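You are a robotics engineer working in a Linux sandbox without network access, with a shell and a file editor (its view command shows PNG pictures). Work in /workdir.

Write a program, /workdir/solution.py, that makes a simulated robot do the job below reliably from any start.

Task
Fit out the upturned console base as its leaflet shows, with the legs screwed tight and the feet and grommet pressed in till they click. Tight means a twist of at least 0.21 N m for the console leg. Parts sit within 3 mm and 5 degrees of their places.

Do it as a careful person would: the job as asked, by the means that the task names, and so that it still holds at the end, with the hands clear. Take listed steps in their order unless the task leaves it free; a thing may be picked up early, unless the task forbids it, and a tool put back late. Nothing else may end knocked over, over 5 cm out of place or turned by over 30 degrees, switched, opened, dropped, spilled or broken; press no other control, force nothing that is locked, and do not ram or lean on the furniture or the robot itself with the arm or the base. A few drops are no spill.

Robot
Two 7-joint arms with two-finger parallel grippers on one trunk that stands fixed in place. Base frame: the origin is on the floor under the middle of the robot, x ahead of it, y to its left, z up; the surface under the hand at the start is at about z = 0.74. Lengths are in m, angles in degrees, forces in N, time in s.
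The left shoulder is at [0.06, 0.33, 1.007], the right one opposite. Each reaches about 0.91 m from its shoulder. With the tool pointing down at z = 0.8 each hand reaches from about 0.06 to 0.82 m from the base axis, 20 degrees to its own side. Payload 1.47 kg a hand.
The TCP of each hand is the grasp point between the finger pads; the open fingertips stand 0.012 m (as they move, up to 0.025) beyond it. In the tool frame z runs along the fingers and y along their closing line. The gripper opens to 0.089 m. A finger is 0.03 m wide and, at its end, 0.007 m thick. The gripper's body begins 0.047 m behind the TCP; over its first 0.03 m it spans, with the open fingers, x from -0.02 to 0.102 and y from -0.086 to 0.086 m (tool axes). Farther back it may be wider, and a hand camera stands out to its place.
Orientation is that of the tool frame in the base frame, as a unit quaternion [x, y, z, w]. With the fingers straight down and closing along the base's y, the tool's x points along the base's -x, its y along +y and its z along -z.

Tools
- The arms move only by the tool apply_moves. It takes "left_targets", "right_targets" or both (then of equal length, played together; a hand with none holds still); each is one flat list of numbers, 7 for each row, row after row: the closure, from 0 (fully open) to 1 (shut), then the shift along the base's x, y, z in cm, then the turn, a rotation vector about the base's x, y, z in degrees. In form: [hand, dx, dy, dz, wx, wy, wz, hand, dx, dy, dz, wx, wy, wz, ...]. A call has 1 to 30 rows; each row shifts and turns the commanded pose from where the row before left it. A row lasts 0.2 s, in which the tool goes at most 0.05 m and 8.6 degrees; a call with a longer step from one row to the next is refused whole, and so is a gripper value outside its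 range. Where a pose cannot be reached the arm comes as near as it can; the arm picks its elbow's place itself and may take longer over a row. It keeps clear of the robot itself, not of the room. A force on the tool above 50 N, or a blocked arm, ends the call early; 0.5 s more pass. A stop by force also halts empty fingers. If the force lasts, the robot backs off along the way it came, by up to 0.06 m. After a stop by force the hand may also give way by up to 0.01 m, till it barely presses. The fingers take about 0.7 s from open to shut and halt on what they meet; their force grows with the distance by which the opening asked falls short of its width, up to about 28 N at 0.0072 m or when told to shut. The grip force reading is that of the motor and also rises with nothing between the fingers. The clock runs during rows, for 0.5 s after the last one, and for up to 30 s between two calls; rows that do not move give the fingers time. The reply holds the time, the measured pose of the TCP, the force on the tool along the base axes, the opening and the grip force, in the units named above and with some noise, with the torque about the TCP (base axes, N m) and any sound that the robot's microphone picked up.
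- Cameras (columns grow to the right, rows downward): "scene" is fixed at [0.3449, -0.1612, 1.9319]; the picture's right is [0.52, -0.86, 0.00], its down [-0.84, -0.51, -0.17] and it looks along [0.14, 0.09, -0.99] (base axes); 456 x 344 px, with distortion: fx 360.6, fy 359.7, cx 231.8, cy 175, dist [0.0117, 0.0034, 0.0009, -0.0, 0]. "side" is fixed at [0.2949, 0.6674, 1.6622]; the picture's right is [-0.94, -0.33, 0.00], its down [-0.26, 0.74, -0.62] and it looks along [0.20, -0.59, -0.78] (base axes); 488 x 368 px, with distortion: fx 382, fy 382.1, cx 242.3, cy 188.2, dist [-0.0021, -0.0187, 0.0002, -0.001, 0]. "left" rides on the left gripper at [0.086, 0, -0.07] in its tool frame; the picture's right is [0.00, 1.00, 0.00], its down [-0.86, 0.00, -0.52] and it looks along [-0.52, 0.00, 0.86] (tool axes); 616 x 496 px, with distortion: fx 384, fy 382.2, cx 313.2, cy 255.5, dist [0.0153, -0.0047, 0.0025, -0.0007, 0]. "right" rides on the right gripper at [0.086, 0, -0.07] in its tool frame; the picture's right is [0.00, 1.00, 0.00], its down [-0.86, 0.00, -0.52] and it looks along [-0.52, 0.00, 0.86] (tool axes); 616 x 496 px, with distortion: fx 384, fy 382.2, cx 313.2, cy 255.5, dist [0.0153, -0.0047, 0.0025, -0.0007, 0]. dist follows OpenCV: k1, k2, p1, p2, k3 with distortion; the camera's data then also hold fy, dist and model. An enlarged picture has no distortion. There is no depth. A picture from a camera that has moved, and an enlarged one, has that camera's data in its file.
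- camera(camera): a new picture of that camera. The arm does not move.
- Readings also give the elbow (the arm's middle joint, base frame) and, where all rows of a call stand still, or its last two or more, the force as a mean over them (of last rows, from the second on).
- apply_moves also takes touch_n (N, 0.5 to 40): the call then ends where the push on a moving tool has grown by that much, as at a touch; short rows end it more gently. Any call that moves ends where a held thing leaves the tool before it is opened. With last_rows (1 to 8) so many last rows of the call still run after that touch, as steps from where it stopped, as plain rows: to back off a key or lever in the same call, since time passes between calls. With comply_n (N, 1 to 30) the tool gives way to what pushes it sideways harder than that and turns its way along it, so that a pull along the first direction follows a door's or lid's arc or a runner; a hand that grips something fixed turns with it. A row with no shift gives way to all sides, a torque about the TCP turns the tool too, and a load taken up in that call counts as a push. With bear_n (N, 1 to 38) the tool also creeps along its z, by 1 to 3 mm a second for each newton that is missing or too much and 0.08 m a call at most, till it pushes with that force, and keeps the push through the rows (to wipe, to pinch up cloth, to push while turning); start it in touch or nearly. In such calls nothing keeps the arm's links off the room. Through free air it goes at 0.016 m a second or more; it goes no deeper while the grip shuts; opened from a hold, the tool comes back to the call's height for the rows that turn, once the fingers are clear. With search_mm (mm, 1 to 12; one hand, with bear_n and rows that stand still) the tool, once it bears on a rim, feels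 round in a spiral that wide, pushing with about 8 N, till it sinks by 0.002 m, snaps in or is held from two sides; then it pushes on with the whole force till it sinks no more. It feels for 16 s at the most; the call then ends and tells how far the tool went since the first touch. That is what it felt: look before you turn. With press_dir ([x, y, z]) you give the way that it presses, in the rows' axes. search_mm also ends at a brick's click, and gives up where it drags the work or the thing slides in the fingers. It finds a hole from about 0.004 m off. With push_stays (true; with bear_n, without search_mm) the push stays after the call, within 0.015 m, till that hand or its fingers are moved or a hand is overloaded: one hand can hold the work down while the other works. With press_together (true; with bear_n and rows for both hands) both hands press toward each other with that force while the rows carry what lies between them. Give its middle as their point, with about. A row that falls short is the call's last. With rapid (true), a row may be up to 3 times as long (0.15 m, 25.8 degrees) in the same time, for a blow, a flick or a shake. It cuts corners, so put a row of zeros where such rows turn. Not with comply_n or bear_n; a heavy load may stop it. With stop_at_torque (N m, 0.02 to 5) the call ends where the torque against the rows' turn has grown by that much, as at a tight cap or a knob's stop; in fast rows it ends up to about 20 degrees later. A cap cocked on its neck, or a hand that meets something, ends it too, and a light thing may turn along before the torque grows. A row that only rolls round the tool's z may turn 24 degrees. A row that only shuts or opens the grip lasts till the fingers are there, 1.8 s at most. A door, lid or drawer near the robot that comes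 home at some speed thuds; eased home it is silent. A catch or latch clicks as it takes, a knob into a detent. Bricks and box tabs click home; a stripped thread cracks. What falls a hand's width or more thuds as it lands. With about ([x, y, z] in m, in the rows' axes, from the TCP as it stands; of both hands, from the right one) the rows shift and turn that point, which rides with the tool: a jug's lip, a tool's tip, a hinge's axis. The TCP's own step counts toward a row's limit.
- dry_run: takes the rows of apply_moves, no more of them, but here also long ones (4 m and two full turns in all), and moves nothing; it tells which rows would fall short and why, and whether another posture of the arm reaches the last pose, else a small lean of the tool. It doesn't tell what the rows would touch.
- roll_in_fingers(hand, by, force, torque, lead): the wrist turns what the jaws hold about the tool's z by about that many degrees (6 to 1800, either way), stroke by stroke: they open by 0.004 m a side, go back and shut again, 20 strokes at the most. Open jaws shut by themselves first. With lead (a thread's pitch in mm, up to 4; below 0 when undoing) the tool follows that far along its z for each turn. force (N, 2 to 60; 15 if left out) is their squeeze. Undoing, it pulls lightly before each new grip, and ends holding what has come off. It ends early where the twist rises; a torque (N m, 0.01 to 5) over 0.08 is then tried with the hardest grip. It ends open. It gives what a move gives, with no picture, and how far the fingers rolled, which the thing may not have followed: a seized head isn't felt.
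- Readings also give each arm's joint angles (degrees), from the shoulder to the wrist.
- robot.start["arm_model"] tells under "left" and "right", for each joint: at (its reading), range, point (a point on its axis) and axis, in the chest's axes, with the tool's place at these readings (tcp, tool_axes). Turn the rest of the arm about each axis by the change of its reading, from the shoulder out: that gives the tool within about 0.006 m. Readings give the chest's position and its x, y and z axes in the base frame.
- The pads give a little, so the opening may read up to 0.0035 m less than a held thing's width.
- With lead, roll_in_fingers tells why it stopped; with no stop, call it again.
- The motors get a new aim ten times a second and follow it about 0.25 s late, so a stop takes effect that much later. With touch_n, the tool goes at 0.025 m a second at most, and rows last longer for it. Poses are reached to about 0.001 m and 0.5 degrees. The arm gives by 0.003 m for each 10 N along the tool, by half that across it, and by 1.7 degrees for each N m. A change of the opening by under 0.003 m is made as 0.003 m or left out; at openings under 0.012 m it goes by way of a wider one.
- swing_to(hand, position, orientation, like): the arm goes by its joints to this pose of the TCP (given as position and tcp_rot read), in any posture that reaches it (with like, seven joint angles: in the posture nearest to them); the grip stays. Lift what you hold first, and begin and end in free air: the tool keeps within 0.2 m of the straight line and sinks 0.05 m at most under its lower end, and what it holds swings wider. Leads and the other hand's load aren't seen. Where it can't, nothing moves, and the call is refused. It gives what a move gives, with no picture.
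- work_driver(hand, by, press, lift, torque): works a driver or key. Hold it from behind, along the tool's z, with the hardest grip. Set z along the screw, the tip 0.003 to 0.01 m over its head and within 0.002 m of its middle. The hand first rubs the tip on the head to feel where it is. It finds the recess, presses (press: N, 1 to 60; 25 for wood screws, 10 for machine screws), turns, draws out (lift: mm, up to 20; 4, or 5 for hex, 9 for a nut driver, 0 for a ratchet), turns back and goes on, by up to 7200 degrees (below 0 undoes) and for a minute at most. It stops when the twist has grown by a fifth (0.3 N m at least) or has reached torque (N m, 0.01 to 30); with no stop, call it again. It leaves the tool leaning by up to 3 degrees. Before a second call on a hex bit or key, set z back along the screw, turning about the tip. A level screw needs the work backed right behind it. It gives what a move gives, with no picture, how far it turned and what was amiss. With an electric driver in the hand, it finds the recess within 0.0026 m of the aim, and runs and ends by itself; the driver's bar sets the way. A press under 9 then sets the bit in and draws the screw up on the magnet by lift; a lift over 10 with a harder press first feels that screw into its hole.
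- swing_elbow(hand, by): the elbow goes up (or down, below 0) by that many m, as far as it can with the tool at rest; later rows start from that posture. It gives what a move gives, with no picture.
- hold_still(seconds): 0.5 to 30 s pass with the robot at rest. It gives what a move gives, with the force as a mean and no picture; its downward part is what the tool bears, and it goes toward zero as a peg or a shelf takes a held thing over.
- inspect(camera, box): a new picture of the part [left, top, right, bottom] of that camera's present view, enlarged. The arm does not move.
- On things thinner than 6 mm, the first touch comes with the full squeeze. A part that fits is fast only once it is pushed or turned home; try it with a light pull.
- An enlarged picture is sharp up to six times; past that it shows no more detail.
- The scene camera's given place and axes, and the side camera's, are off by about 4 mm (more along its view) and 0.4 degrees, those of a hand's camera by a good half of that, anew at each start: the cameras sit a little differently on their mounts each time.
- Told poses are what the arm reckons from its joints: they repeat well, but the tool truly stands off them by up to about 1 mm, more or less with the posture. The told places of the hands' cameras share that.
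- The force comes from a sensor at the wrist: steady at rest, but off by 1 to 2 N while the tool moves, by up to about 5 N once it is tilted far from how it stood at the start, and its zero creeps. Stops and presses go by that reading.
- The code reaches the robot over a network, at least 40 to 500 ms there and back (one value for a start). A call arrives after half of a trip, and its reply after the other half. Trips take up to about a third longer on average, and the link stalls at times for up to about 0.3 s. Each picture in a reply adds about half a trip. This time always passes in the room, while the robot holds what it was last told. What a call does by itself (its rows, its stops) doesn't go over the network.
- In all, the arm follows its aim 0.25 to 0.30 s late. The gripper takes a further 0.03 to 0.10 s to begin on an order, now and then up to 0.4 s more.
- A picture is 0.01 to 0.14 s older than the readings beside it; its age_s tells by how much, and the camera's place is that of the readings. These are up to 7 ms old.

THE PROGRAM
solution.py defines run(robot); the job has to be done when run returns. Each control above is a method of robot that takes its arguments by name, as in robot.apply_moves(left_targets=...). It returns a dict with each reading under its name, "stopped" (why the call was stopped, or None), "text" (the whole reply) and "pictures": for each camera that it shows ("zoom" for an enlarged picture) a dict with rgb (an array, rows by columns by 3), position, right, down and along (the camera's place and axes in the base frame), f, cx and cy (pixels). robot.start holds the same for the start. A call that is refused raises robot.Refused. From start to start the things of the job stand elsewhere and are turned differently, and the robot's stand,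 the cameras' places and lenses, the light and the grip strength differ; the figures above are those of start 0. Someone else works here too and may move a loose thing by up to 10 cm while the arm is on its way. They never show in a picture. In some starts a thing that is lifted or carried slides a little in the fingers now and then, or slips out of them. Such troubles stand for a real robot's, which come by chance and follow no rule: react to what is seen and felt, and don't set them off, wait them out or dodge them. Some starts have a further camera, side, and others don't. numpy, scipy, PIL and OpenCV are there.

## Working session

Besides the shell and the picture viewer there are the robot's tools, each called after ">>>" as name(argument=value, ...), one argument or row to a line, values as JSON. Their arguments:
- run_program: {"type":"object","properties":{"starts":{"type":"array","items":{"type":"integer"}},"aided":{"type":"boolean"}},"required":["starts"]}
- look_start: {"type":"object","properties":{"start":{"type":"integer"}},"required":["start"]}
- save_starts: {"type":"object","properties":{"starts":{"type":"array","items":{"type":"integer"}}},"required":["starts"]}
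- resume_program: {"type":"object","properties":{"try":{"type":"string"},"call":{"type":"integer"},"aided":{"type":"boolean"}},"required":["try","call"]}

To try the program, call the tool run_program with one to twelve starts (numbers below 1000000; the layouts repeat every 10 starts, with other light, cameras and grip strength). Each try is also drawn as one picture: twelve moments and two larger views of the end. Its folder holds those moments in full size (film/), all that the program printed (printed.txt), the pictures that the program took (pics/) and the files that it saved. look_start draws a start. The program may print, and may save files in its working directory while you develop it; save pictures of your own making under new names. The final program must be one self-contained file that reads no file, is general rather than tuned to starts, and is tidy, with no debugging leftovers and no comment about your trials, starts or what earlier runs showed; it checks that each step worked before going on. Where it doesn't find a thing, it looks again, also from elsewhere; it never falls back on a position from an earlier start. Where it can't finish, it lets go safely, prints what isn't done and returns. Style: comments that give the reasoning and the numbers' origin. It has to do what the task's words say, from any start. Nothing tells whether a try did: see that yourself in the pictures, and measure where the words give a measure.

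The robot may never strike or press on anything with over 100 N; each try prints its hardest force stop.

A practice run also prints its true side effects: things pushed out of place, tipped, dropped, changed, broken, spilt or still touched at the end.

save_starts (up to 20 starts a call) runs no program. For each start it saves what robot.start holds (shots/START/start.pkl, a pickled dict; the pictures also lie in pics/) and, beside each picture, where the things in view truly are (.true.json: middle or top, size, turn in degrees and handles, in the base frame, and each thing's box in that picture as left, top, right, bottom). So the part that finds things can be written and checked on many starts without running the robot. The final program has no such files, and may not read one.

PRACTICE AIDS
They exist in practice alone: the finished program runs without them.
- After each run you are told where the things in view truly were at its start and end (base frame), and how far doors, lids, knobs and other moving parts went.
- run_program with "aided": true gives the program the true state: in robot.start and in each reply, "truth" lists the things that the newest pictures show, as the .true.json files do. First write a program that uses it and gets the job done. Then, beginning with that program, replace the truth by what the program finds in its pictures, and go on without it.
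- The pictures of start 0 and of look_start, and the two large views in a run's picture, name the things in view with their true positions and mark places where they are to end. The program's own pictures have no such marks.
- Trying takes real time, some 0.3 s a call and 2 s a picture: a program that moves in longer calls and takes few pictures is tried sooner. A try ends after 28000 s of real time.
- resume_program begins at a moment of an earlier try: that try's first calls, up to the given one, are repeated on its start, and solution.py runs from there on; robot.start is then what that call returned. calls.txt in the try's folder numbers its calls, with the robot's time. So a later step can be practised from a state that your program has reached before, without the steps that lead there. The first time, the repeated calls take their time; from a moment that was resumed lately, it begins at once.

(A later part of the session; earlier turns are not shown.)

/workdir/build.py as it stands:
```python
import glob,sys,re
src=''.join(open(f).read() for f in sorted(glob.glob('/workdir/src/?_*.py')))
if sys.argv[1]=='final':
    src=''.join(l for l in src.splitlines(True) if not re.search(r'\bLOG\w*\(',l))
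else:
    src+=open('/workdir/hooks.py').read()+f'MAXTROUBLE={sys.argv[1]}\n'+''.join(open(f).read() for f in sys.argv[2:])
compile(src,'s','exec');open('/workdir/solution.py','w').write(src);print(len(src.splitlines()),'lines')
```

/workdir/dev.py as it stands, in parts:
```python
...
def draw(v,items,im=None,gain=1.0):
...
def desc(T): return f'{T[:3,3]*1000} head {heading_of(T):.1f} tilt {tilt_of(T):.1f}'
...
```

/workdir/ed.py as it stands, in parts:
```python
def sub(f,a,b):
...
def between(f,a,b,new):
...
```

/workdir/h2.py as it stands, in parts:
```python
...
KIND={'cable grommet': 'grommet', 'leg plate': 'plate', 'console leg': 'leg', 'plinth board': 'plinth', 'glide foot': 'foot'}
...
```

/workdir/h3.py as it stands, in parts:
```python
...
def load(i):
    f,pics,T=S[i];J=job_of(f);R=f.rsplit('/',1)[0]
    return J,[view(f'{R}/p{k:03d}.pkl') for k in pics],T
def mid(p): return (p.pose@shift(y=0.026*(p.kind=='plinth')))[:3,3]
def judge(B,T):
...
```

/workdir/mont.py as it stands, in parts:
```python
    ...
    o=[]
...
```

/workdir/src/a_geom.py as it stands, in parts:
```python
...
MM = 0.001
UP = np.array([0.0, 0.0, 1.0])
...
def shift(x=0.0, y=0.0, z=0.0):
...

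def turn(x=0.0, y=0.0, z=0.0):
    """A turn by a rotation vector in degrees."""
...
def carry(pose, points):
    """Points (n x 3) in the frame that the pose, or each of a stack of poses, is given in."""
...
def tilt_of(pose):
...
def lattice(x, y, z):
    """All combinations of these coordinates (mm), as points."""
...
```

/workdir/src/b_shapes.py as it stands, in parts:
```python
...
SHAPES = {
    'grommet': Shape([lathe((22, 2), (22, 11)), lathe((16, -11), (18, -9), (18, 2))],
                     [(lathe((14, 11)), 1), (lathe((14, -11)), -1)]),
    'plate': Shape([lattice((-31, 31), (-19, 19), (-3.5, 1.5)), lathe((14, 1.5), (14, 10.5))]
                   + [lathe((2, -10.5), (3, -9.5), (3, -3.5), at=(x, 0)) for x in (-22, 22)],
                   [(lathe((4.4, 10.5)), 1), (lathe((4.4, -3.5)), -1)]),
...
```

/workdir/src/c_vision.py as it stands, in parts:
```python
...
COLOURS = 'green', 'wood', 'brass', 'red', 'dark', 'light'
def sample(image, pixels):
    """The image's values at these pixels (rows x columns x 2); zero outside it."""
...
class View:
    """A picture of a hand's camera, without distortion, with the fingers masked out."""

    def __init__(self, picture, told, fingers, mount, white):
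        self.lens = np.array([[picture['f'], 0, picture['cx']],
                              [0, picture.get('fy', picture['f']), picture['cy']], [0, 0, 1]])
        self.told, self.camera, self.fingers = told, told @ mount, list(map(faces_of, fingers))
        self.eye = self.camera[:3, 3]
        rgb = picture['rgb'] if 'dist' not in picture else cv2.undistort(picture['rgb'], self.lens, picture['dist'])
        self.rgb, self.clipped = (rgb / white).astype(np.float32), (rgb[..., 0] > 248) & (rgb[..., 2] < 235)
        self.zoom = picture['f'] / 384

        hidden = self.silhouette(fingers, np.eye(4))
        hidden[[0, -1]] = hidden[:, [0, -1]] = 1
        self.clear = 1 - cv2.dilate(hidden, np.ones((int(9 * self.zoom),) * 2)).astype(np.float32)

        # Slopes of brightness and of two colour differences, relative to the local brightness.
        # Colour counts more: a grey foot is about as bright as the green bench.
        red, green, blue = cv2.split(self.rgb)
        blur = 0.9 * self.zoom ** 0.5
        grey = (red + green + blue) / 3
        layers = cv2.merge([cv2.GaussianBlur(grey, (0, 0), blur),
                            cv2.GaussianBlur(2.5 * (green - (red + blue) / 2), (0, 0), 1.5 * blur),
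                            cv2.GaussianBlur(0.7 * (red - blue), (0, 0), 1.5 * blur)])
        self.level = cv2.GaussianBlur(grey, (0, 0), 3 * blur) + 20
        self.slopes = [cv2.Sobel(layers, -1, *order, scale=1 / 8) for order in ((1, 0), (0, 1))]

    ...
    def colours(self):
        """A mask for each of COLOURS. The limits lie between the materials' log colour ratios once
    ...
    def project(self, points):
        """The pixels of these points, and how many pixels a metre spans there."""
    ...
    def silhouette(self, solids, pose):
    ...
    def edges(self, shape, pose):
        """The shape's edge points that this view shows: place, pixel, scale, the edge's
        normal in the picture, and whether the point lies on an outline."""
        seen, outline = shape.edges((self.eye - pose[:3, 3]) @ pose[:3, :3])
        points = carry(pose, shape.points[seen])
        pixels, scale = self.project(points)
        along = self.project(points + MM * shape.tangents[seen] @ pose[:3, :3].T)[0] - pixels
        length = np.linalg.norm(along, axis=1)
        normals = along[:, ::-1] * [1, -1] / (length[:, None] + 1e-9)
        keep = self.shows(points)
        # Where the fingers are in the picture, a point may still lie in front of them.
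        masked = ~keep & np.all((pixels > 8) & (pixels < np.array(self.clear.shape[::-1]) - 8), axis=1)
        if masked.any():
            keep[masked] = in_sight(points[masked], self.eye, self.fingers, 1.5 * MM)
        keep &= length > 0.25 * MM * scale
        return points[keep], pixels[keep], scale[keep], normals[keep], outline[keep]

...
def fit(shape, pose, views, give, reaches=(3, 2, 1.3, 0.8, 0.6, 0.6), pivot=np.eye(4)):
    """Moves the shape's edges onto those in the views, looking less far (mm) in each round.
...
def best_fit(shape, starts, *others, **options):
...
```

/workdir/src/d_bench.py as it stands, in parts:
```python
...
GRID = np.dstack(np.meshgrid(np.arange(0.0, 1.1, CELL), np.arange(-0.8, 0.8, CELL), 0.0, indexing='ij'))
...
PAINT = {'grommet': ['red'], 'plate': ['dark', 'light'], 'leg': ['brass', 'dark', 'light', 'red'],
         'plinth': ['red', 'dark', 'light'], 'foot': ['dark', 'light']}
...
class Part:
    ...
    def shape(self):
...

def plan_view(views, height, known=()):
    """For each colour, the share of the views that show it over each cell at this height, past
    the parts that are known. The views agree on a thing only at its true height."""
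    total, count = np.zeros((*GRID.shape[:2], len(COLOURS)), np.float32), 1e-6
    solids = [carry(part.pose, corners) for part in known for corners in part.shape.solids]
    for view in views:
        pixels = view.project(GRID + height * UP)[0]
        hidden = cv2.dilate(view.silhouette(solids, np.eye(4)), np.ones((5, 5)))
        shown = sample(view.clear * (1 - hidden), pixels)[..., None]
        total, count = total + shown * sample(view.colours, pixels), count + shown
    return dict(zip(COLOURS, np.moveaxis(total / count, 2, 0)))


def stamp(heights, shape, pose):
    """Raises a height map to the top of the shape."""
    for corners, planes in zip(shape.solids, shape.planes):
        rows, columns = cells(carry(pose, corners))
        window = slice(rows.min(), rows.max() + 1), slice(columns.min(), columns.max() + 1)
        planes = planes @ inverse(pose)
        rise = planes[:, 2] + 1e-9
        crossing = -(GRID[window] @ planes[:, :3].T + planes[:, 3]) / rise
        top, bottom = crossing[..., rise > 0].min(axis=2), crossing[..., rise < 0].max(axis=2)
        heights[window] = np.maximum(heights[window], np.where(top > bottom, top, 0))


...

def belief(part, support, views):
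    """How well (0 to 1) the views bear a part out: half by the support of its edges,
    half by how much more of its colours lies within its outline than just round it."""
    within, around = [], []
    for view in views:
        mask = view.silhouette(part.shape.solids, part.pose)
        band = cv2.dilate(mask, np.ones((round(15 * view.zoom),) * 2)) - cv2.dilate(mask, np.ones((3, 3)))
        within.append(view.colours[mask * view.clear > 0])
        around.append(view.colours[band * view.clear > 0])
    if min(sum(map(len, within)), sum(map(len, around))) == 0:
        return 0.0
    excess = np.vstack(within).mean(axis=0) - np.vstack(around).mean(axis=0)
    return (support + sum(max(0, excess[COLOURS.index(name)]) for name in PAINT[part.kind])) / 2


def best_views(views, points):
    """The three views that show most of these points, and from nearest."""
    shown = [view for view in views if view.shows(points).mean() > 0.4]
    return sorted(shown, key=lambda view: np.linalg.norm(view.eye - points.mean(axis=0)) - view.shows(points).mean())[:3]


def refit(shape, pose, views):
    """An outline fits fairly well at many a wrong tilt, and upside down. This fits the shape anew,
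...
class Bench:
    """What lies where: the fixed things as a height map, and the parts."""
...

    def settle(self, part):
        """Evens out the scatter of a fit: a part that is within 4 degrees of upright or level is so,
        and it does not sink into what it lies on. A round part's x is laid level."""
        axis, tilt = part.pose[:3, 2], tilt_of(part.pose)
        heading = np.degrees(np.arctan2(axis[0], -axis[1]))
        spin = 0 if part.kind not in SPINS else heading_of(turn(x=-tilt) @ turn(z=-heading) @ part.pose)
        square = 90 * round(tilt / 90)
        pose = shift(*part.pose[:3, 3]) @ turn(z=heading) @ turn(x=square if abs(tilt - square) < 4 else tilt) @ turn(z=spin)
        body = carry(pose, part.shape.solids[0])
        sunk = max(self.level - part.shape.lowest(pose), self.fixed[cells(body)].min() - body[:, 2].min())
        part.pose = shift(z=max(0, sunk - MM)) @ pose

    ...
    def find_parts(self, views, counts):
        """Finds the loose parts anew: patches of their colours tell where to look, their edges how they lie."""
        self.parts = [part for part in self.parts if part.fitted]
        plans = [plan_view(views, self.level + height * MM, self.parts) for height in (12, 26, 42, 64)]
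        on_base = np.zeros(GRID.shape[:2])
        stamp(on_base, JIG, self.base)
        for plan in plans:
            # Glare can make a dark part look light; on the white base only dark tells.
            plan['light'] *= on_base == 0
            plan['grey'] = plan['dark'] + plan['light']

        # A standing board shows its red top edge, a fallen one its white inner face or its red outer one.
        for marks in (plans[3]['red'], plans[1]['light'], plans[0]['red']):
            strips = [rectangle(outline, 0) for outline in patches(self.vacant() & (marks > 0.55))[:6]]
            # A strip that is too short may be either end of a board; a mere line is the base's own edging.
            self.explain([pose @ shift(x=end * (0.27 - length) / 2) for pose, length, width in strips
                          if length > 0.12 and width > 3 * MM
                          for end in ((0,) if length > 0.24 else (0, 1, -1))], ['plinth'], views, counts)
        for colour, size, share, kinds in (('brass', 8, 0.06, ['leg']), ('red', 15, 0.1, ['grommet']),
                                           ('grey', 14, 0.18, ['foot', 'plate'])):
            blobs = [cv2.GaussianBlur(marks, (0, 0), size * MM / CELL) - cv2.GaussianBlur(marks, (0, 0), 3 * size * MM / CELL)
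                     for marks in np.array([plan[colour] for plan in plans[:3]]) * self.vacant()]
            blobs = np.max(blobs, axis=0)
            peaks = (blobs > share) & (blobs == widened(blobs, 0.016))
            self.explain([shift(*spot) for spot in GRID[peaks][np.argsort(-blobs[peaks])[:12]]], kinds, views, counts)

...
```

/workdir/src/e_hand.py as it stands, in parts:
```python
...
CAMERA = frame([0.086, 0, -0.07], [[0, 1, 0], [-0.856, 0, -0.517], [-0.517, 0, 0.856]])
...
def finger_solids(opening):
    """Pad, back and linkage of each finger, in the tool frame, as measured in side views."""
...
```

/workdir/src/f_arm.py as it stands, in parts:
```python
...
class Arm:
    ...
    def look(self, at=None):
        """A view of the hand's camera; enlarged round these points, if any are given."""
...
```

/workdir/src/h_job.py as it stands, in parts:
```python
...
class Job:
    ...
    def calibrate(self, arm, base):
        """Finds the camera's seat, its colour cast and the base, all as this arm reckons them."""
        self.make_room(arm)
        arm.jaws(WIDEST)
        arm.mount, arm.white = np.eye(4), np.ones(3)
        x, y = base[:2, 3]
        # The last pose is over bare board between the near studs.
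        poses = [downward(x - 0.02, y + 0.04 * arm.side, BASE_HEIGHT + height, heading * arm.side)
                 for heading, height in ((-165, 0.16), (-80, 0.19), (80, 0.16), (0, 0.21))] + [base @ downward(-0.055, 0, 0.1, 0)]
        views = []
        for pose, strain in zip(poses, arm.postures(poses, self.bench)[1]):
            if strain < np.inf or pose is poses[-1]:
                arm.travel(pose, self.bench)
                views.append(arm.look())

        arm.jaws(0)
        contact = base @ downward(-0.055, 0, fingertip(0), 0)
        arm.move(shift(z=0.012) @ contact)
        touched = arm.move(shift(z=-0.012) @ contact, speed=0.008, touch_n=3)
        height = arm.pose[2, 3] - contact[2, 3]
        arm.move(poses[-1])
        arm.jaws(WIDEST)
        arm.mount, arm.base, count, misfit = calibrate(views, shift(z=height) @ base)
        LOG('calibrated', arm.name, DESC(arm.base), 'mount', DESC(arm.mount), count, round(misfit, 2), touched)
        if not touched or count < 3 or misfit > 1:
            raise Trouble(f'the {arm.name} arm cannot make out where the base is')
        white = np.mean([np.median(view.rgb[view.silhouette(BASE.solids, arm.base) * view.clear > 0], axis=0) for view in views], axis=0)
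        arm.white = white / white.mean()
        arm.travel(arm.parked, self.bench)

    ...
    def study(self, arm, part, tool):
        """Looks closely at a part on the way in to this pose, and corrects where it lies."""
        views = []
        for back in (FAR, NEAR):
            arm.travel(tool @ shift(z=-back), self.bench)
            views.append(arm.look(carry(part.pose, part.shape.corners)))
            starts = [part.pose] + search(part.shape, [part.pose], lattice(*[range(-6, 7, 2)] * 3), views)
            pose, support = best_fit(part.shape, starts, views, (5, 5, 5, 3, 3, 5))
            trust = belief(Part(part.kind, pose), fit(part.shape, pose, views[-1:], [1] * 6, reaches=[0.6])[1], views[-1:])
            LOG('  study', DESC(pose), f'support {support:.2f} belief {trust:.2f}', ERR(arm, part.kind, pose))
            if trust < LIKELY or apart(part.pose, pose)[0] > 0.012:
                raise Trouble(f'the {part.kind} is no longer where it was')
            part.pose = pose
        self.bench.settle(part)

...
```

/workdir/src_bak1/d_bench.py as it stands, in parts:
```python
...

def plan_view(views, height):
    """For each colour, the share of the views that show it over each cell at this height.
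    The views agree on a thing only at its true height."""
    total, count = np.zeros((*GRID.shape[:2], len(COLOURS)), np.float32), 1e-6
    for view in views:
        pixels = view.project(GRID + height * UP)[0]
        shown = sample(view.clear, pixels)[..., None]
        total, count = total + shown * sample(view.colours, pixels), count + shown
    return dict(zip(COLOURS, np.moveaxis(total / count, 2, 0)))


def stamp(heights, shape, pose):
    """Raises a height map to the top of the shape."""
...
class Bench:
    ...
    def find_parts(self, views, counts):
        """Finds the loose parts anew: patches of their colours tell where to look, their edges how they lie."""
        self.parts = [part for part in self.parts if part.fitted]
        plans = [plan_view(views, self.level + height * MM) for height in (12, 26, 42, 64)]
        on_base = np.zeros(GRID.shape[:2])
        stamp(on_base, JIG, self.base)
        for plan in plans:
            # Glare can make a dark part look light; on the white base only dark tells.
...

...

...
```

```bash
cd /workdir && cat src/f_arm.py; grep -n "def view" -A14 dev.py; grep -n "def job_of" -A12 dev.py; cat ed.py
```

```text
# ---------------------------------------------------------------- the arms

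class Trouble(Exception):
    """A step went wrong in a way that a new look and a new try may mend."""


class Arm:
    def __init__(self, robot, name, sounds):
        self.robot, self.name, self.side = robot, name, 1 if name == 'left' else -1
        self.reply, self.closure, self.sounds = robot.start, 0.0, sounds
        # What calibration finds: the camera's seat and colour cast, and the base as this arm reckons it.
        self.mount, self.white, self.base = np.eye(4), np.ones(3), None
        # The part in the fingers, and the tool's pose in that part's frame.
        self.part = self.hold = None

        model, chest = robot.start['arm_model'][name], frame(robot.start['chest position'], robot.start['chest axes'])
        self.zero, self.range = np.array(model['at']), np.array(model['range'])
        self.points = carry(chest, np.array(model['point']))
        self.axes = np.array(model['axis']) @ chest[:3, :3].T
        self.axes /= np.linalg.norm(self.axes, axis=1, keepdims=True)
        self.home = chest @ frame(model['tcp'], model['tool_axes'])
        # Parked, the hand is above all that stands on the bench and out of the other arm's way.
        self.parked = downward(0.40, self.side * 0.33, 1.05, 0)

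    def chain(self, angles):
        """For rows of joint angles: the tool's poses, and a point on each joint's axis and that axis."""
        pose = np.tile(np.eye(4), (len(angles), 1, 1))
        points, axes = [], []
        for point, axis, change in zip(self.points, self.axes, np.radians(angles - self.zero).T):
            points.append(pose[:, :3, :3] @ point + pose[:, :3, 3])
            axes.append(pose[:, :3, :3] @ axis)
            joint = np.tile(np.eye(4), (len(angles), 1, 1))
            joint[:, :3, :3] = Rotation.from_rotvec(np.outer(change, axis)).as_matrix()
            joint[:, :3, 3] = point - joint[:, :3, :3] @ point
            pose = pose @ joint
        return pose @ self.home, np.stack(points, 1), np.stack(axes, 1)

    def solve(self, poses, angles):
        """Joint angles near the given ones that reach the poses, and whether they do. The third joint stays."""
        angles, used = np.array(angles, float), [0, 1, 3, 4, 5]
        for _ in range(14):
            tool, points, axes = self.chain(angles)
            error = np.c_[poses[:, :3, 3] - tool[:, :3, 3], 0.25 * (poses[:, :3, 2] - tool[:, :3, 2])]
            slopes = np.concatenate([np.cross(axes, tool[:, None, :3, 3] - points),
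                                     0.25 * np.cross(axes, tool[:, None, :3, 2])], 2)[:, used]
            change = np.linalg.solve(slopes @ slopes.transpose(0, 2, 1) + 2e-5 * np.eye(5), slopes @ error[..., None])
            change = np.degrees(change[..., 0])
            angles[:, used] += change / np.maximum(1, np.abs(change).max(1, keepdims=True) / 25)
        tool, points, axes = self.chain(angles)
        across = np.sum(np.cross(tool[:, :3, 0], poses[:, :3, 0]) * axes[:, 6], 1)
        roll = np.degrees(np.arctan2(across, np.sum(tool[:, :3, 0] * poses[:, :3, 0], 1)))
        angles[:, 6] = (angles[:, 6] + roll + 180) % 360 - 180
        inside = np.all((angles > self.range[:, 0] + 3) & (angles < self.range[:, 1] - 3), 1)
        return angles, inside & (np.linalg.norm(error, axis=1) < 0.5 * MM)

    def wall_gap(self, angles, bench):
        """How far elbow, forearm and wrist stay from the wall, as balls on the arm's outer side."""
        _, points, axes = self.chain(angles)
        elbow, wrist = points[:, 3], points[:, 4]
        balls = [(elbow + self.side * 0.085 * axes[:, 3], 0.06), (wrist + self.side * 0.04 * axes[:, 5], 0.045),
                 (0.8 * wrist + 0.2 * elbow + self.side * 0.07 * axes[:, 5], 0.04), (wrist, 0.055)]
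        return np.min([middle[:, 1] - radius for middle, radius in balls], axis=0) - bench.wall

    def postures(self, poses, bench, slack=0):
        """Joint angles for working at each of these poses, and the strain of that: infinite where the arm can't.
        Each step of slack eases the limits by what a closer look may change in a planned pose."""
        poses = np.reshape(poses, (-1, 4, 4))
        angles, strain = np.zeros((len(poses), 7)), np.full(len(poses), np.inf)
        wrists = poses[:, :3, 3] - 0.247 * poses[:, :3, 2]
        # Past these lines the arm would come near the other, parked one, or near the trunk.
        room = np.min([self.side * wrists[:, 1] + 0.14, self.side * poses[:, 1, 3] + 0.14, wrists[:, 0] - 0.24], axis=0)
        todo = np.flatnonzero(room > -0.008 * slack)
        for swivel in (0, -35, 35):
            if len(todo) == 0:
                break
            reach = wrists[todo] - self.points[1]
            guess = np.tile([0.0, 15, swivel, 100, 0, 65, 0], (len(todo), 1))
            guess[:, 0] = np.degrees(np.arctan2(reach[:, 1], reach[:, 0])) * self.axes[0, 2] - swivel
            found, reached = self.solve(poses[todo], guess)
            # Short straight moves from there need room at each joint's ends, a bent elbow and a bent wrist.
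            spare = np.c_[found - self.range[:, 0] - 14, self.range[:, 1] - found - 14, found[:, [3, 5]] - [36, 9]]
            reached &= spare.min(axis=1) > -2.5 * slack
            clear = self.wall_gap(found, bench) > 0.015
            cost = np.abs(found[:, [4, 6]]) @ [1 / 90, 1 / 180] + 1 / np.maximum(found[:, [3, 5]], 1) @ [60, 20]
            angles[todo], strain[todo] = found, np.where(reached & clear, cost, np.inf)
            todo = todo[reached & ~clear]
        return angles, strain

    def read(self, what):
        return np.array(self.reply[f'{self.name}_{what}'])

    @property
    def pose(self):
        return frame(self.read('position'), Rotation.from_quat(self.read('tcp_rot')).as_matrix().T)

    @property
    def opening(self):
        return float(self.read('grip_width'))

    @property
    def held(self):
        """The pose of the part in the fingers."""
        return self.pose @ inverse(self.hold)

    def body(self):
        """Points all over the hand and what it holds, in the tool frame."""
        points = hand_points(round(self.opening / MM))
        return np.vstack([points, carry(inverse(self.hold), self.part.shape.surface)]) if self.part else points

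    def call(self, control, may_stop=False, **arguments):
        """Runs a control, notes what was heard, and tells whether it was stopped."""
        self.reply = control(**arguments)
        self.sounds.extend(line for line in self.reply['text'].splitlines() if line.startswith('heard'))
        LOGCALL(self, control, arguments)
        # The thinnest thing that is gripped is 12 mm.
        if self.part and (self.opening < 6 * MM or 'left the' in (self.reply['stopped'] or '')):
            kind, self.part = self.part.kind, None
            raise Trouble(f'the {kind} slipped out of the {self.name} hand')
        if self.reply['stopped'] and not may_stop:
            raise Trouble(self.reply['stopped'])
        return bool(self.reply['stopped'])

    def rows(self, steps, **options):
        """Plays steps (m and degrees, base axes), each as one row; a guarded or bearing call may stop early."""
        for first in range(0, len(steps), 30):
            rows = [[self.closure, *(100 * step[:3]), *step[3:]] for step in np.array(steps[first:first + 30], float)]
            if self.call(self.robot.apply_moves, bool(options), **{f'{self.name}_targets': np.ravel(rows).tolist()}, **options):
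                return True
        return False

    def move(self, goal, speed=0.12, **options):
        """Goes straight to the goal."""
        offset, twist = step_between(self.pose, goal)
        count = int(np.ceil(max(np.linalg.norm(offset) / (0.2 * speed), np.linalg.norm(twist) / 8) - 0.005))
        return self.rows([np.r_[offset, twist] / count for _ in range(count)], **options)

    def bear(self, newtons, seconds):
        """Pushes along the tool with this force. It gives way sideways, or the bending arm would jam the part."""
        self.rows([np.zeros(6)] * round(seconds / 0.2), bear_n=newtons, comply_n=2)

    def jaws(self, opening):
        closure = float(np.clip(1 - opening / WIDEST, 0, 1))
        if closure != self.closure:
            self.closure = closure
            self.rows([np.zeros(6)])

    def rest(self):
        """Lets the arm come to rest: at the end of a fast move it is still a millimetre or two behind."""
        self.call(self.robot.hold_still, seconds=0.5)

    def swing_to(self, pose, angles):
        self.call(self.robot.swing_to, hand=self.name, position=pose[:3, 3].tolist(),
                  orientation=Rotation.from_matrix(pose[:3, :3]).as_quat().tolist(), like=angles.tolist())

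    def travel(self, goal, bench):
        """Goes up into free air, swings over, and comes down to the goal; goes straight if that is near."""
        # Free air begins above the height of a plinth board, wherever someone may have put one.
        relief = np.maximum(bench.relief(), bench.level + 0.062)
        near, far, body = widened(relief, 0.01), widened(relief, 0.024), self.body()

        def in_the_clear(pose, room):
            while (found := headroom(far, pose, body)[0]) < room - 1e-4:
                # Only the wall is too high to rise above.
                pose = (shift(y=0.01) if found < -0.5 else shift(z=room - found)) @ pose
            return pose

        def swing(pose, angles, splits):
            way = np.linspace(self.read('joint angles'), angles, 25)
            path = self.chain(way)[0]
            bow = np.linalg.norm(path[:, :3, 3] - np.linspace(path[0, :3, 3], path[-1, :3, 3], 25), axis=1).max()
            sag = min(path[0, 2, 3], path[-1, 2, 3]) - path[:, 2, 3].min()
            gaps = self.wall_gap(way, bench)
            # swing_to itself allows a bow of 0.2 m and a sag of 0.05 m.
            if bow < 0.17 and sag < 0.04 and headroom(near, path, body).min() > 0.004 and gaps.min() >= min(gaps[0], gaps[-1], 0.008):
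                # A long swing may be refused where its halves are not.
                with suppress(self.robot.Refused):
                    return self.swing_to(pose, angles)
            if splits == 0:
                raise Trouble(f'the {self.name} arm finds no free way')
            via = in_the_clear(path[12], 0.03)
            options, reached = self.solve(np.array([via] * 3), way[12] + np.outer([0, -20, 20], [-1, 0, 1, 0, 0, 0, 0]))
            swing(via, options[np.argmax(np.minimum(self.wall_gap(options, bench), 0.015) + reached)], splits - 1)
            swing(pose, angles, splits - 1)

        angles, strain = self.postures(goal, bench, slack=2)
        if not np.isfinite(strain[0]):
            raise Trouble(f'the {self.name} arm does not reach {goal[:3, 3].round(3)}')
        if np.any(apart(self.pose, goal) > (0.06, 20)):
            over = in_the_clear(goal, 0.015)
            self.move(in_the_clear(self.pose, 0.015))
            swing(over, self.solve(over[None], angles)[0][0], 4)
            self.rest()
        self.move(goal)

    def look(self, at=None):
        """A view of the hand's camera; enlarged round these points, if any are given."""
        self.rest()
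        if at is None:
            reply = self.robot.camera(camera=self.name)
        else:
            lens = self.robot.start['pictures'][self.name]
            local = carry(inverse(self.pose @ CAMERA), at)
            pixels = local[:, :2] / np.maximum(local[:, 2:], 0.01) * lens['f'] + [lens['cx'], lens['cy']]
            size = np.array(lens['rgb'].shape[1::-1])
            half = size / 2 * np.clip(np.max((np.ptp(pixels, axis=0) + 80) / size), 0.3, 1)
            middle = np.clip((pixels.min(axis=0) + pixels.max(axis=0)) / 2, half, size - half)
            reply = self.robot.inspect(camera=self.name, box=np.r_[middle - half, middle + half].astype(int).tolist())
        picture, = reply['pictures'].values()
        fingers = [carry(self.pose, corners) for corners in finger_solids(self.opening)]
        LOGPIC(self, picture, fingers, reply)
        # The picture's own place differs by a millimetre or so from what follows from the tool's told pose.
        # Going by the tool keeps what is seen and where the hand is sent in one frame.
        return View(picture, self.pose @ CAMERA, fingers, self.mount, self.white)


11:def view(f,mount=None,white=None):
12-    p=ld(f);mount=p.get('mount',np.eye(4)) if mount is None else mount;white=p.get('white',np.ones(3)) if white is None else white
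13-    told=p['tool']@CAMERA if USETOOL else frame(p['position'],[p['right'],p['down'],p['along']])
14-    return View(p,told,[carry(p['tool'],c) for c in finger_solids(p.get('width',0.0888))],mount,white)
15-USETOOL=False
16-def draw(v,items,im=None,gain=1.0):
17-    im=np.clip(v.rgb[...,::-1]*gain,0,255).astype(np.uint8).copy() if im is None else im
18-    for sh,T in items:
19-        P,px,s,n,o=v.edges(sh,T)
20-        for (u,w),oo in zip(px,o): cv2.circle(im,(int(round(u*16)),int(round(w*16))),10,(0,0,255) if oo else (0,255,255),-1,cv2.LINE_AA,4)
21-    return im
22-def desc(T): return f'{T[:3,3]*1000} head {heading_of(T):.1f} tilt {tilt_of(T):.1f}'
23-def dataset(R):
24-    i=int(R.split('start')[1]);from tr import truth
25-    T=truth(i%10);by=[t for t in T if t['name']=='console base'][0]['centre'][1];out={}
44:def job_of(f):
45-    s=ld(f);J=Job(FakeRobot(int(f.split('start')[1].split('/')[0])));B=J.bench=Bench(s['base'])
46-    B.fixed,B.bare,B.open,B.wall=s['fixed'],s['bare'],s['open'],s['wall'];B.parts=[Part(*p) for p in s['parts']]
47-    for a,x in zip(J.arms,s['arms']): a.mount,a.white,a.base,a.closure=x
48-    return J
def sub(f,a,b):
    f=f if '.' in f else __import__('glob').glob(f'/workdir/src/{f}_*.py')[0]
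    s=open(f).read(); assert s.count(a)==1,(f,a,s.count(a)); open(f,'w').write(s.replace(a,b))
def between(f,a,b,new):
    f=f if '.' in f else __import__('glob').glob(f'/workdir/src/{f}_*.py')[0]
    s=open(f).read(); assert s.count(a)==1,(f,a,s.count(a)); i=s.index(a); j=s.index(b,i) if b else len(s); open(f,'w').write(s[:i]+new+s[j:])
```

```bash
cd /workdir && cp -r src src_bak2 && python - <<'E'
from ed import *
sub('c','''with the fingers masked out."""

    def __init__(self, picture, told, fingers, mount, white):''','''with the screens masked out:
    convex solids, such as the fingers, that are known to be in the way."""

    def __init__(self, picture, told, screens, mount, white):''')
sub('c','self.told, self.camera, self.fingers = told, told @ mount, list(map(faces_of, fingers))','self.told, self.camera, self.screens = told, told @ mount, list(map(faces_of, screens))')
sub('c','self.silhouette(fingers, np.eye(4))','self.silhouette(screens, np.eye(4))')
sub('c','# Where the fingers are in the picture, a point may still lie in front of them.','# Where a screen is in the picture, a point may still lie in front of it.')
sub('c','self.eye, self.fingers, 1.5','self.eye, self.screens, 1.5')
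between('d','def plan_view','def stamp','''def plan_view(views, height):
    """For each colour, the share of the views that show it over each cell at this height.
    The views agree on a thing only at its true height."""
    total, count = np.zeros((*GRID.shape[:2], len(COLOURS)), np.float32), 1e-6
    for view in views:
        pixels = view.project(GRID + height * UP)[0]
        shown = sample(view.clear, pixels)[..., None]
        total, count = total + shown * sample(view.colours, pixels), count + shown
    return dict(zip(COLOURS, np.moveaxis(total / count, 2, 0)))


''')
sub('d','self.level + height * MM, self.parts)','self.level + height * MM)')
sub('d','''    def settle(self, part):''','''    def screens(self):
        return [carry(part.pose, corners) for part in self.parts if part.fitted for corners in part.shape.solids]

    def settle(self, part):''')
sub('f','def look(self, at=None):','def look(self, at=None, screens=()):')
sub('f','self.pose @ CAMERA, fingers, self.mount','self.pose @ CAMERA, [*fingers, *screens], self.mount')
sub('h','''                        views.append(arm.look())
            if fixtures''','''                        views.append(arm.look(screens=self.bench.screens()))
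            if fixtures''')
sub('h','views.append(arm.look(carry(part.pose, part.shape.corners)))','views.append(arm.look(carry(part.pose, part.shape.corners), self.bench.screens()))')
sub('dev.py','def view(f,mount=None,white=None):','def view(f,mount=None,white=None,screens=[]):')
sub('dev.py',"finger_solids(p.get('width',0.0888))],mount","finger_solids(p.get('width',0.0888))]+screens,mount")
sub('h3.py',"view(f'{R}/p{k:03d}.pkl')","view(f'{R}/p{k:03d}.pkl',screens=J.bench.screens())")
E
python build.py 14; head -10 dev.py; cat g1.py | head -20;  (OMP_NUM_THREADS=1 V=1 python h3.py "[25,13,32]" > v/o1.txt 2>&1 & OMP_NUM_THREADS=1 V=1 python h3.py "[69,65]" > v/o2.txt 2>&1; wait; cut -c1-200 v/o1.txt v/o2.txt | grep -v "^found.* 0.[789]")
```

```text
1584 lines
import pickle,numpy as np,cv2,glob,sys,time
from mont import mont
np.set_printoptions(precision=2,suppress=True,linewidth=170)
import os
for f in sorted(glob.glob('/workdir/src/?_*.py')): exec(compile(open(f).read(),f,'exec'))
def ld(f):
    import gzip
    d=pickle.load((gzip.open if f.endswith('gz') else open)(f,'rb'))
    if 'rgb' in d and d['rgb'].ndim<3: d['rgb']=cv2.imdecode(d['rgb'],1)
    return d
import dev
from dev import *
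dev.USETOOL=True
CASES=[('runs/019_start54/state933.gz',150,174,(0.636,-0.443,0.781)),('runs/019_start58/state697.gz',110,134,(0.691,-0.431,0.772)),('runs/019_start59/state763.gz',118,142,(0.626,0.387,0.779))]
def load(i):
    f,a,b,c=CASES[i];J=job_of(f);R=f.rsplit('/',1)[0]
    return J,[view(f'{R}/p{k:03d}.pkl') for k in range(a,b+1)],c
if __name__=='__main__':
    ims=[]
    for i in range(3):
        J,views,c=load(i)
        vs=best_views(views,np.array([c])+lattice((-100,0,100),(-100,0,100),[0]))
        ims+= [np.clip(v.rgb[...,::-1],0,255).astype(np.uint8) for v in vs[:2]]
    cv2.imwrite('v/a.png',np.vstack([np.hstack(ims[k:k+2]) for k in (0,2,4)]))
found foot 0.51 [583.11  59.26 784.06] head -16.5 tilt 35.2
25 73 215-238 18s []
found plinth 0.68 [618.62 341.37 775.68] head 179.9 tilt 0.0
found leg 0.69 [ 618.59 -369.11  768.31] head -63.2 tilt 90.0
found leg 0.66 [ 746.27 -482.78  756.58] head 106.0 tilt 90.0
found leg 0.6 [717.3   47.53 757.2 ] head 161.3 tilt 90.0
found leg 0.53 [787.04 107.23 755.19] head 100.1 tilt 90.0
13 72 137-160 22s ['foot [0.397, -0.064, 0.751] t0: 1mm t11']
found plinth 0.67 [ 619.79 -484.55  774.61] head -0.0 tilt 0.0
found leg 0.68 [ 431.07 -244.81  755.87] head -18.9 tilt 90.0
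found leg 0.61 [ 622.02 -201.46  768.11] head 6.0 tilt 90.0
32 74 29-40 23s ['foot [0.803, -0.339, 0.751] t0: 6mm t35']
found leg 0.66 [730.33 316.87 757.53] head -178.0 tilt 90.0
found leg 0.64 [ 426.43 -333.79  755.64] head -116.2 tilt 90.0
  dropped leg 0.41 [557.34  78.89 800.82] head -90.8 tilt 78.6
69 77 136-159 14s ['leg [0.571, 0.092, 0.786] t90: MISSED']
found plinth 0.69 [620.11 443.52 775.28] head 179.9 tilt 0.0
found leg 0.66 [ 426.37 -333.5   755.63] head -116.6 tilt 90.0
found leg 0.66 [526.44 233.99 768.33] head -118.0 tilt 90.0
found leg 0.69 [731.22 317.53 756.92] head -178.2 tilt 90.0
found leg 0.67 [ 622.42 -265.98  767.03] head -149.5 tilt 90.0
found grommet 0.63 [408.16 -32.2  751.41] head 91.0 tilt 5.6
65 77 33-44 12s ['grommet [0.409, -0.033, 0.751] t180: 1mm t6']
```

```bash
cd /workdir && cat > h4.py <<'E'
from h3 import *
i=int(sys.argv[1]);c=np.array(eval(sys.argv[2]))
J,views,T=load(i);print([t for t in T if np.linalg.norm(np.array(t['centre'])-c)<0.01])
J.bench.find_parts(views,J.counts)
vs=best_views(views,c+lattice((-20,0,20),(-20,0,20),[0]))
ims=[]
for v in vs:
    px=v.project(c[None])[0][0].astype(int)
    for im in (draw(v,[]),draw(v,[(p.shape,p.pose) for p in J.bench.parts])):
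        im=cv2.copyMakeBorder(im,70,70,70,70,0)[px[1]:px[1]+140,px[0]:px[0]+140];ims.append(cv2.resize(im,None,fx=2.2,fy=2.2,interpolation=cv2.INTER_CUBIC))
cv2.imwrite('v/a.png',np.vstack([np.hstack(ims[0::2]),np.hstack(ims[1::2])]))
E
python h4.py 69 0.571,0.092,0.786 | head -1
```

```text
[{'name': 'console leg', 'centre': [0.571, 0.092, 0.786], 'size': [0.032, 0.032, 0.06], 'yaw': -180.0, 'tilt': 90, 'foot_top_z': [0.767, 0.805]}]
```

View /workdir/v/a.png

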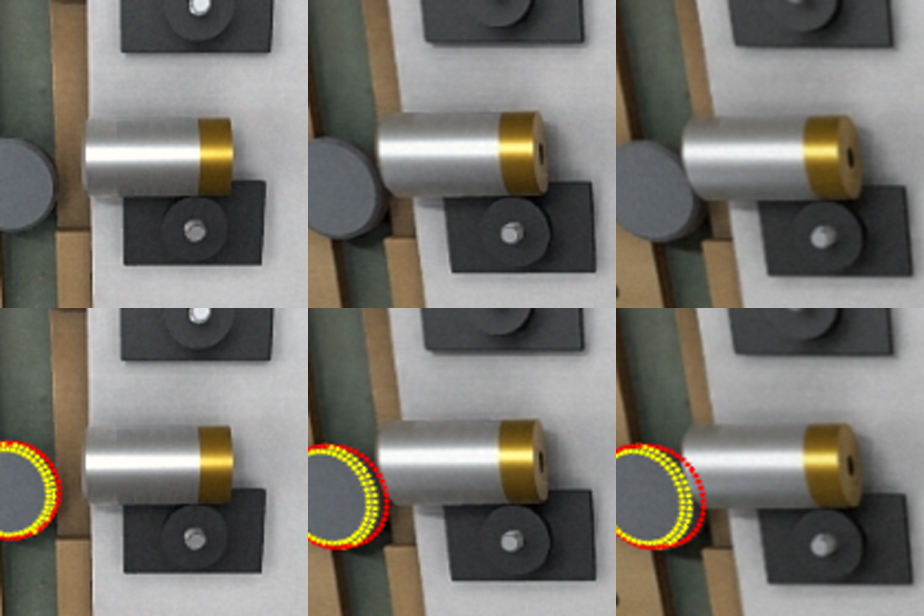

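```bash
cd /workdir && cat > h5.py <<'E'
from h3 import *
J,views,T=load(69);B=J.bench
o=Bench.identify
def idf(self,kind,lie,spot,vs):
    r=o(self,kind,lie,spot,vs)
    if kind=='leg': print(kind,round(tilt_of(lie)),spot[:2,3]*1000,round(r[0],2),desc(r[1].pose))
    return r
Bench.identify=idf
sh=SHAPES['leg']
for h in (0,180):
    P=shift(0.571,0.092,0.786)@turn(z=h)@turn(x=90);vs=best_views(views,carry(P,sh.points));P,s=fit(sh,P,vs,[5]*6);print(desc(P),s,belief(Part('leg',P),s,vs))
dev.LOG=lambda *a:None
B.find_parts(views,J.counts)
E
python h5.py | cut -c1-130
```

```text
[570.38  91.59 782.61] head 0.0 tilt 92.7 0.42855179411760225 0.3130719517796797
[570.58  92.5  783.32] head -179.7 tilt 91.7 0.5778895264590793 0.3949009153110292
leg 0 [732. 296.] 0.38 [730.83 296.31 772.65] head 0.0 tilt 3.8
leg 90 [732. 296.] 0.66 [730.27 316.87 757.55] head -178.2 tilt 91.7
leg 0 [ 446. -346.] 0.27 [ 440.62 -341.81  765.65] head 2.5 tilt 3.6
leg 90 [ 446. -346.] 0.64 [ 426.24 -333.6   755.35] head -116.5 tilt 91.4
leg 0 [574.  68.] 0.23 [570.73  83.53 786.38] head 1.6 tilt 3.2
leg 90 [574.  68.] 0.39 [570.6   92.47 783.46] head -179.9 tilt 91.7
leg 0 [574.  68.] 0.23 [570.73  83.53 786.38] head 1.6 tilt 3.2
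leg 18 [574.  68.] 0.22 [571.96  83.69 806.22] head 166.7 tilt 18.6
leg 36 [574.  68.] 0.32 [572.52  84.91 805.59] head 170.7 tilt 36.5
leg 54 [574.  68.] 0.32 [554.09  73.61 797.98] head -93.5 tilt 60.8
leg 72 [574.  68.] 0.41 [557.34  78.89 800.82] head -90.8 tilt 78.6
leg 90 [574.  68.] 0.39 [570.6   92.47 783.46] head -179.9 tilt 91.7
leg 108 [574.  68.] 0.3 [556.54  83.41 786.35] head -101.2 tilt 112.0
leg 126 [574.  68.] 0.34 [571.24  92.12 791.34] head -178.0 tilt 119.4
leg 144 [574.  68.] 0.28 [571.17  98.46 801.11] head 179.4 tilt 146.4
leg 162 [574.  68.] 0.25 [591.7   96.14 791.6 ] head 179.3 tilt 161.4
leg 180 [574.  68.] 0.25 [555.09  84.3  799.77] head -6.3 tilt 175.9
```

```bash
cd /workdir && python - <<'E'
from ed import *
between('d','def belief','def best_views','''def belief(part, support, views):
    """How well (0 to 1) the views bear a part out: half by the support of its edges,
    half by how much more of its colours lies within its outline than just round it."""
    def excess(solids):
        within, around = [], []
        for view in views:
            mask = view.silhouette(solids, part.pose)
            band = cv2.dilate(mask, np.ones((round(15 * view.zoom),) * 2)) - cv2.dilate(mask, np.ones((3, 3)))
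            within.append(view.colours[mask * view.clear > 0])
            around.append(view.colours[band * view.clear > 0])
        if min(sum(map(len, within)), sum(map(len, around))) == 0:
            return 0.0
        more = np.vstack(within).mean(axis=0) - np.vstack(around).mean(axis=0)
        return sum(max(0, more[COLOURS.index(name)]) for name in PAINT[part.kind])

    whole = excess(part.shape.solids)
    # On the white base, little but the brass end shows of a steel leg.
    end = excess(part.shape.solids[:1]) if part.kind == 'leg' else 0
    return (support + max(whole, (whole + end) / 2)) / 2


''')
E
cat > h6.py <<'E'
from h3 import *
dev.LOG=lambda *a:None
rec=[]
def refit(shape,pose,views,*a):
    tips = np.diag([np.degrees(10 * MM / np.linalg.norm(np.cross(shape.corners, axis), axis=1).max()) for axis in np.eye(3)])
    changes = [turn(*tip) @ turn(y=over) for tip in (*tips, *-tips, (0, 0, 0)) for over in (0, 180)]
    kind=[k for k in SHAPES if SHAPES[k] is shape][0]
    pose, support = fit(shape, pose, views, [5] * 6);st=[(pose,support,belief(Part(kind,pose),support,views))]
    while (found := best_fit(shape, pose @ changes, views, [5] * 6))[1] > support + 0.02:
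        pose, support = found;st.append((*found,belief(Part(kind,pose),support,views)))
    rec.append((i,kind,st,T));return pose,support
dev.refit=refit
SK=(28,29,30,31,46,47,48,49,61,62,63,64,74)
for i in range(int(sys.argv[1]),len(S),2):
    if i in SK: continue
    J,views,T=load(i);t0=time.time();J.bench.find_parts(views,J.counts);b=judge(J.bench,T)
    if b: print(i,f'{time.time()-t0:.0f}s',b,flush=True)
pickle.dump(rec,open(f'v/rec{sys.argv[1]}.pk','wb'))
E
(OMP_NUM_THREADS=1 python h6.py 0 > v/o1.txt 2>&1 & OMP_NUM_THREADS=1 python h6.py 1 > v/o2.txt 2>&1; wait; sort -n v/o1.txt v/o2.txt | cut -c1-200)
```

```text
13 22s ['foot [0.397, -0.064, 0.751] t0: 1mm t11']
32 24s ['foot [0.803, -0.339, 0.751] t0: 6mm t35']
37 13s ['foot [0.803, -0.339, 0.751] t0: 2mm t14']
65 12s ['grommet [0.409, -0.033, 0.751] t180: 1mm t6']
73 5s ['leg [0.253, 0.649, 0.016] t90: MISSED']
```

```bash
cd /workdir && cat > h7.py <<'E'
from h3 import *
rec=sum((pickle.load(open(f,'rb')) for f in sys.argv[1:]),[]);print(len(rec))
for i,kind,st,T in sorted(rec,key=lambda r:r[0]):
    if len(st)>1:
        t=min((t for t in T if KIND.get(t['name'])==kind),key=lambda t:np.linalg.norm(mid(Part(kind,st[0][0]))-t['centre']))
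        print(i,kind,'t',t['tilt'],' > '.join(f"{np.linalg.norm(mid(Part(kind,p))-t['centre'])/MM:.1f}mm t{tilt_of(p):.0f} s{s:.2f} b{b:.2f}" for p,s,b in st))
E
python h7.py v/rec0.pk v/rec1.pk
```

```text
564
0 leg t 90 1.3mm t92 s0.63 b0.70 > 1.2mm t92 s0.65 b0.71
0 foot t 0 1.0mm t2 s0.58 b0.74 > 0.9mm t7 s0.63 b0.77
10 leg t 90 5.1mm t83 s0.48 b0.57 > 4.6mm t87 s0.50 b0.57
13 leg t 90 3.2mm t92 s0.46 b0.56 > 5.4mm t88 s0.48 b0.58
36 foot t 0 1.4mm t7 s0.58 b0.76 > 1.6mm t2 s0.61 b0.77 > 1.7mm t1 s0.63 b0.78
37 foot t 0 1.5mm t9 s0.61 b0.76 > 1.7mm t14 s0.63 b0.78Traceback (most recent call last):
  File "/workdir/h7.py", line 5, in <module>
    t=min((t for t in T if KIND.get(t['name'])==kind),key=lambda t:np.linalg.norm(mid(Part(kind,st[0][0]))-t['centre']))
ValueError: min() iterable argument is empty
```

```bash
cd /workdir && sed -i 's/if len(st)>1:/if len(st)>1 and any(KIND.get(t["name"])==kind for t in T):/' h7.py && python h7.py v/rec0.pk v/rec1.pk | tail -n +7; python h4.py 32 0.803,-0.339,0.751 | grep foot
```

```text
37 foot t 0 1.5mm t9 s0.61 b0.76 > 1.7mm t14 s0.63 b0.78
65 grommet t 180 0.9mm t179 s0.62 b0.63 > 12.1mm t6 s0.68 b0.67
66 foot t 0 1.7mm t1 s0.56 b0.73 > 1.9mm t0 s0.58 b0.75
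67 leg t 90 11.6mm t108 s0.32 b0.55 > 1.9mm t91 s0.55 b0.68
[{'name': 'glide foot', 'centre': [0.803, -0.339, 0.751], 'size': [0.042, 0.042, 0.022], 'yaw': -4.0, 'tilt': 0, 'foot_top_z': [0.74, 0.762]}]
found foot 0.76 [748.74  66.77 750.61] head -160.8 tilt 7.5
found foot 0.77 [404.27 -97.94 749.79] head 55.9 tilt 0.0
found foot 0.73 [ 803.16 -341.45  756.37] head -149.4 tilt 35.4
found foot 0.77 [403.6   27.39 749.79] head 50.7 tilt 0.0
```

View /workdir/v/a.png

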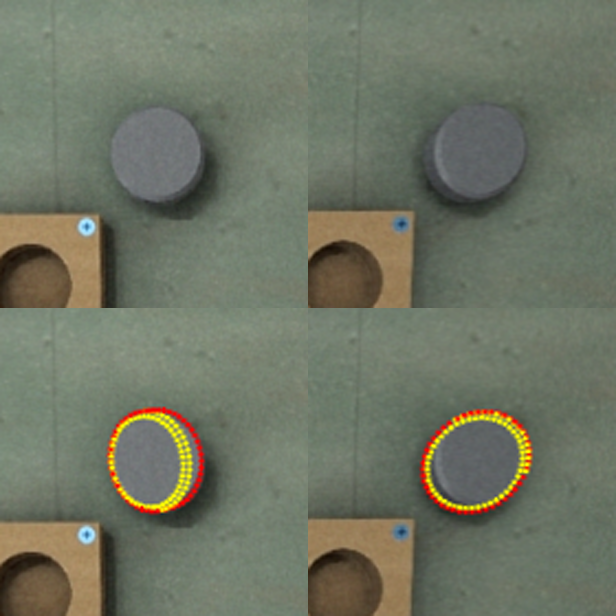

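```bash
cd /workdir && cat hooks.py | head -70; grep -m4 -B1 "study" runs/028_start74/printed.txt | cut -c1-200
```

```text
# ---- development hooks
import pickle as _pickle, traceback as _tb
np.set_printoptions(precision=1, suppress=True, linewidth=200)
_S = dict(calls=0, pics=0, t=0.0, troubles=0)
_KIND = {'cable grommet': 'grommet', 'leg plate': 'plate', 'console leg': 'leg', 'plinth board': 'plinth', 'glide foot': 'foot'}
_log = open('log.txt', 'w', buffering=1)
_calls = open('mycalls.txt', 'w', buffering=1)
def DESC(T): return f'{T[:3,3]*1000} h{heading_of(T):.1f} t{tilt_of(T):.1f}'
def OFF(A, B):
    d = inverse(A) @ B
    return f'{d[:3,3]*1000}{Rotation.from_matrix(d[:3,:3]).as_rotvec(degrees=True)}'
def GRIP(g, p):
    T = p.pose @ g.tool
    return f'w{g.width}/{g.opening} bite{g.bite} pitch{g.pitch} lean{180-tilt_of(T):.0f} slope{np.degrees(np.arcsin(T[2,1])):.0f} h{heading_of(T):.0f}'
def ERR(arm, kind, pose):
    T = [t for t in (_S.get('truth') or []) if _KIND.get(t['name']) == kind]
    if not T: return ''
    c = (pose @ shift(y=0.026 * (kind == 'plinth')))[:3, 3]
    t = min(T, key=lambda t: np.linalg.norm(c - t['centre']))
    return f"err {(c - t['centre']) * 1000} dt {tilt_of(pose) - t['tilt']:.0f}"
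def LOG(*a):
    line = ' '.join(' '.join(map(str, (f"{_S['t']:.0f}s c{_S['calls']} p{_S['pics']}", *a))).split())
    if line != _S.get('last'): print(line, file=_log)
    _S['last'] = line
def LOGCALL(arm, control, args):
    _S['calls'] += 1; r = arm.reply; _S['t'] = r['t']
    extra = [l for l in r['text'].split('\n') if not l.startswith(('t:', 'left', 'right', 'chest'))]
    a = {k: (len(v) // 7 if 'targets' in k else v) for k, v in args.items() if k not in ('position', 'orientation', 'like', 'hand')}
    print(_S['calls'], r['t'], arm.name, a or 'swing', DESC(arm.pose), 'w', round(arm.opening * 1000, 1), 'F', arm.read('force'), arm.read('joint angles').round(), extra or '', file=_calls)
    if any(l.startswith('heard') and 'snap' not in l for l in extra): LOG('  HEARD', extra)
    elif r['stopped'] and not any(w in r['stopped'] for w in ('as much as was asked', 'torque asked', 'sank and bears')): LOG('  STOPPED', r['stopped'])
def LOGPIC(arm, picture, fingers, reply):
    _S['truth'] = reply.get('truth')
    _S['calls'] += 1; _S['pics'] += 1; _S['t'] = arm.reply['t']
    d = dict(picture, fingers=fingers, mount=arm.mount, white=arm.white, tool=arm.pose, width=arm.opening, hand=arm.name, truth=_S['truth'],
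             hold=arm.hold if arm.part else None, kind=arm.part and arm.part.kind, base=arm.base, call=_S['calls'])
    d['rgb'] = cv2.imencode('.png', d['rgb'])[1]
    _pickle.dump(d, open(f"p{_S['pics']:03d}.pkl", 'wb'))
def STATE(job):
    B = job.bench
    return dict(fixed=B.fixed, base=B.base, bare=B.bare, open=B.open, wall=B.wall, parts=[(p.kind, p.pose, p.fitted) for p in B.parts],
                arms=[(a.mount, a.white, a.base, a.closure) for a in job.arms], call=_S['calls'], pics=_S['pics'])
def LOGDONE(job, seat):
    LOG('DONE', seat)
    import gzip; _pickle.dump(STATE(job), gzip.open(f"state{_S['calls']}.gz", 'wb', 1))
def LOGTROUBLE(job, setback):
    _S['troubles'] += 1
    LOG('TROUBLE', setback, '<', ' '.join(f.name for f in _tb.extract_tb(setback.__traceback__)))
    import gzip; _pickle.dump(STATE(job), gzip.open(f"state{_S['calls']}.gz", 'wb'))
    if _S['troubles'] >= MAXTROUBLE: raise SystemError('too many troubles')
import faulthandler as _fh
_fh.dump_traceback_later(12000, exit=True, file=_log)
```

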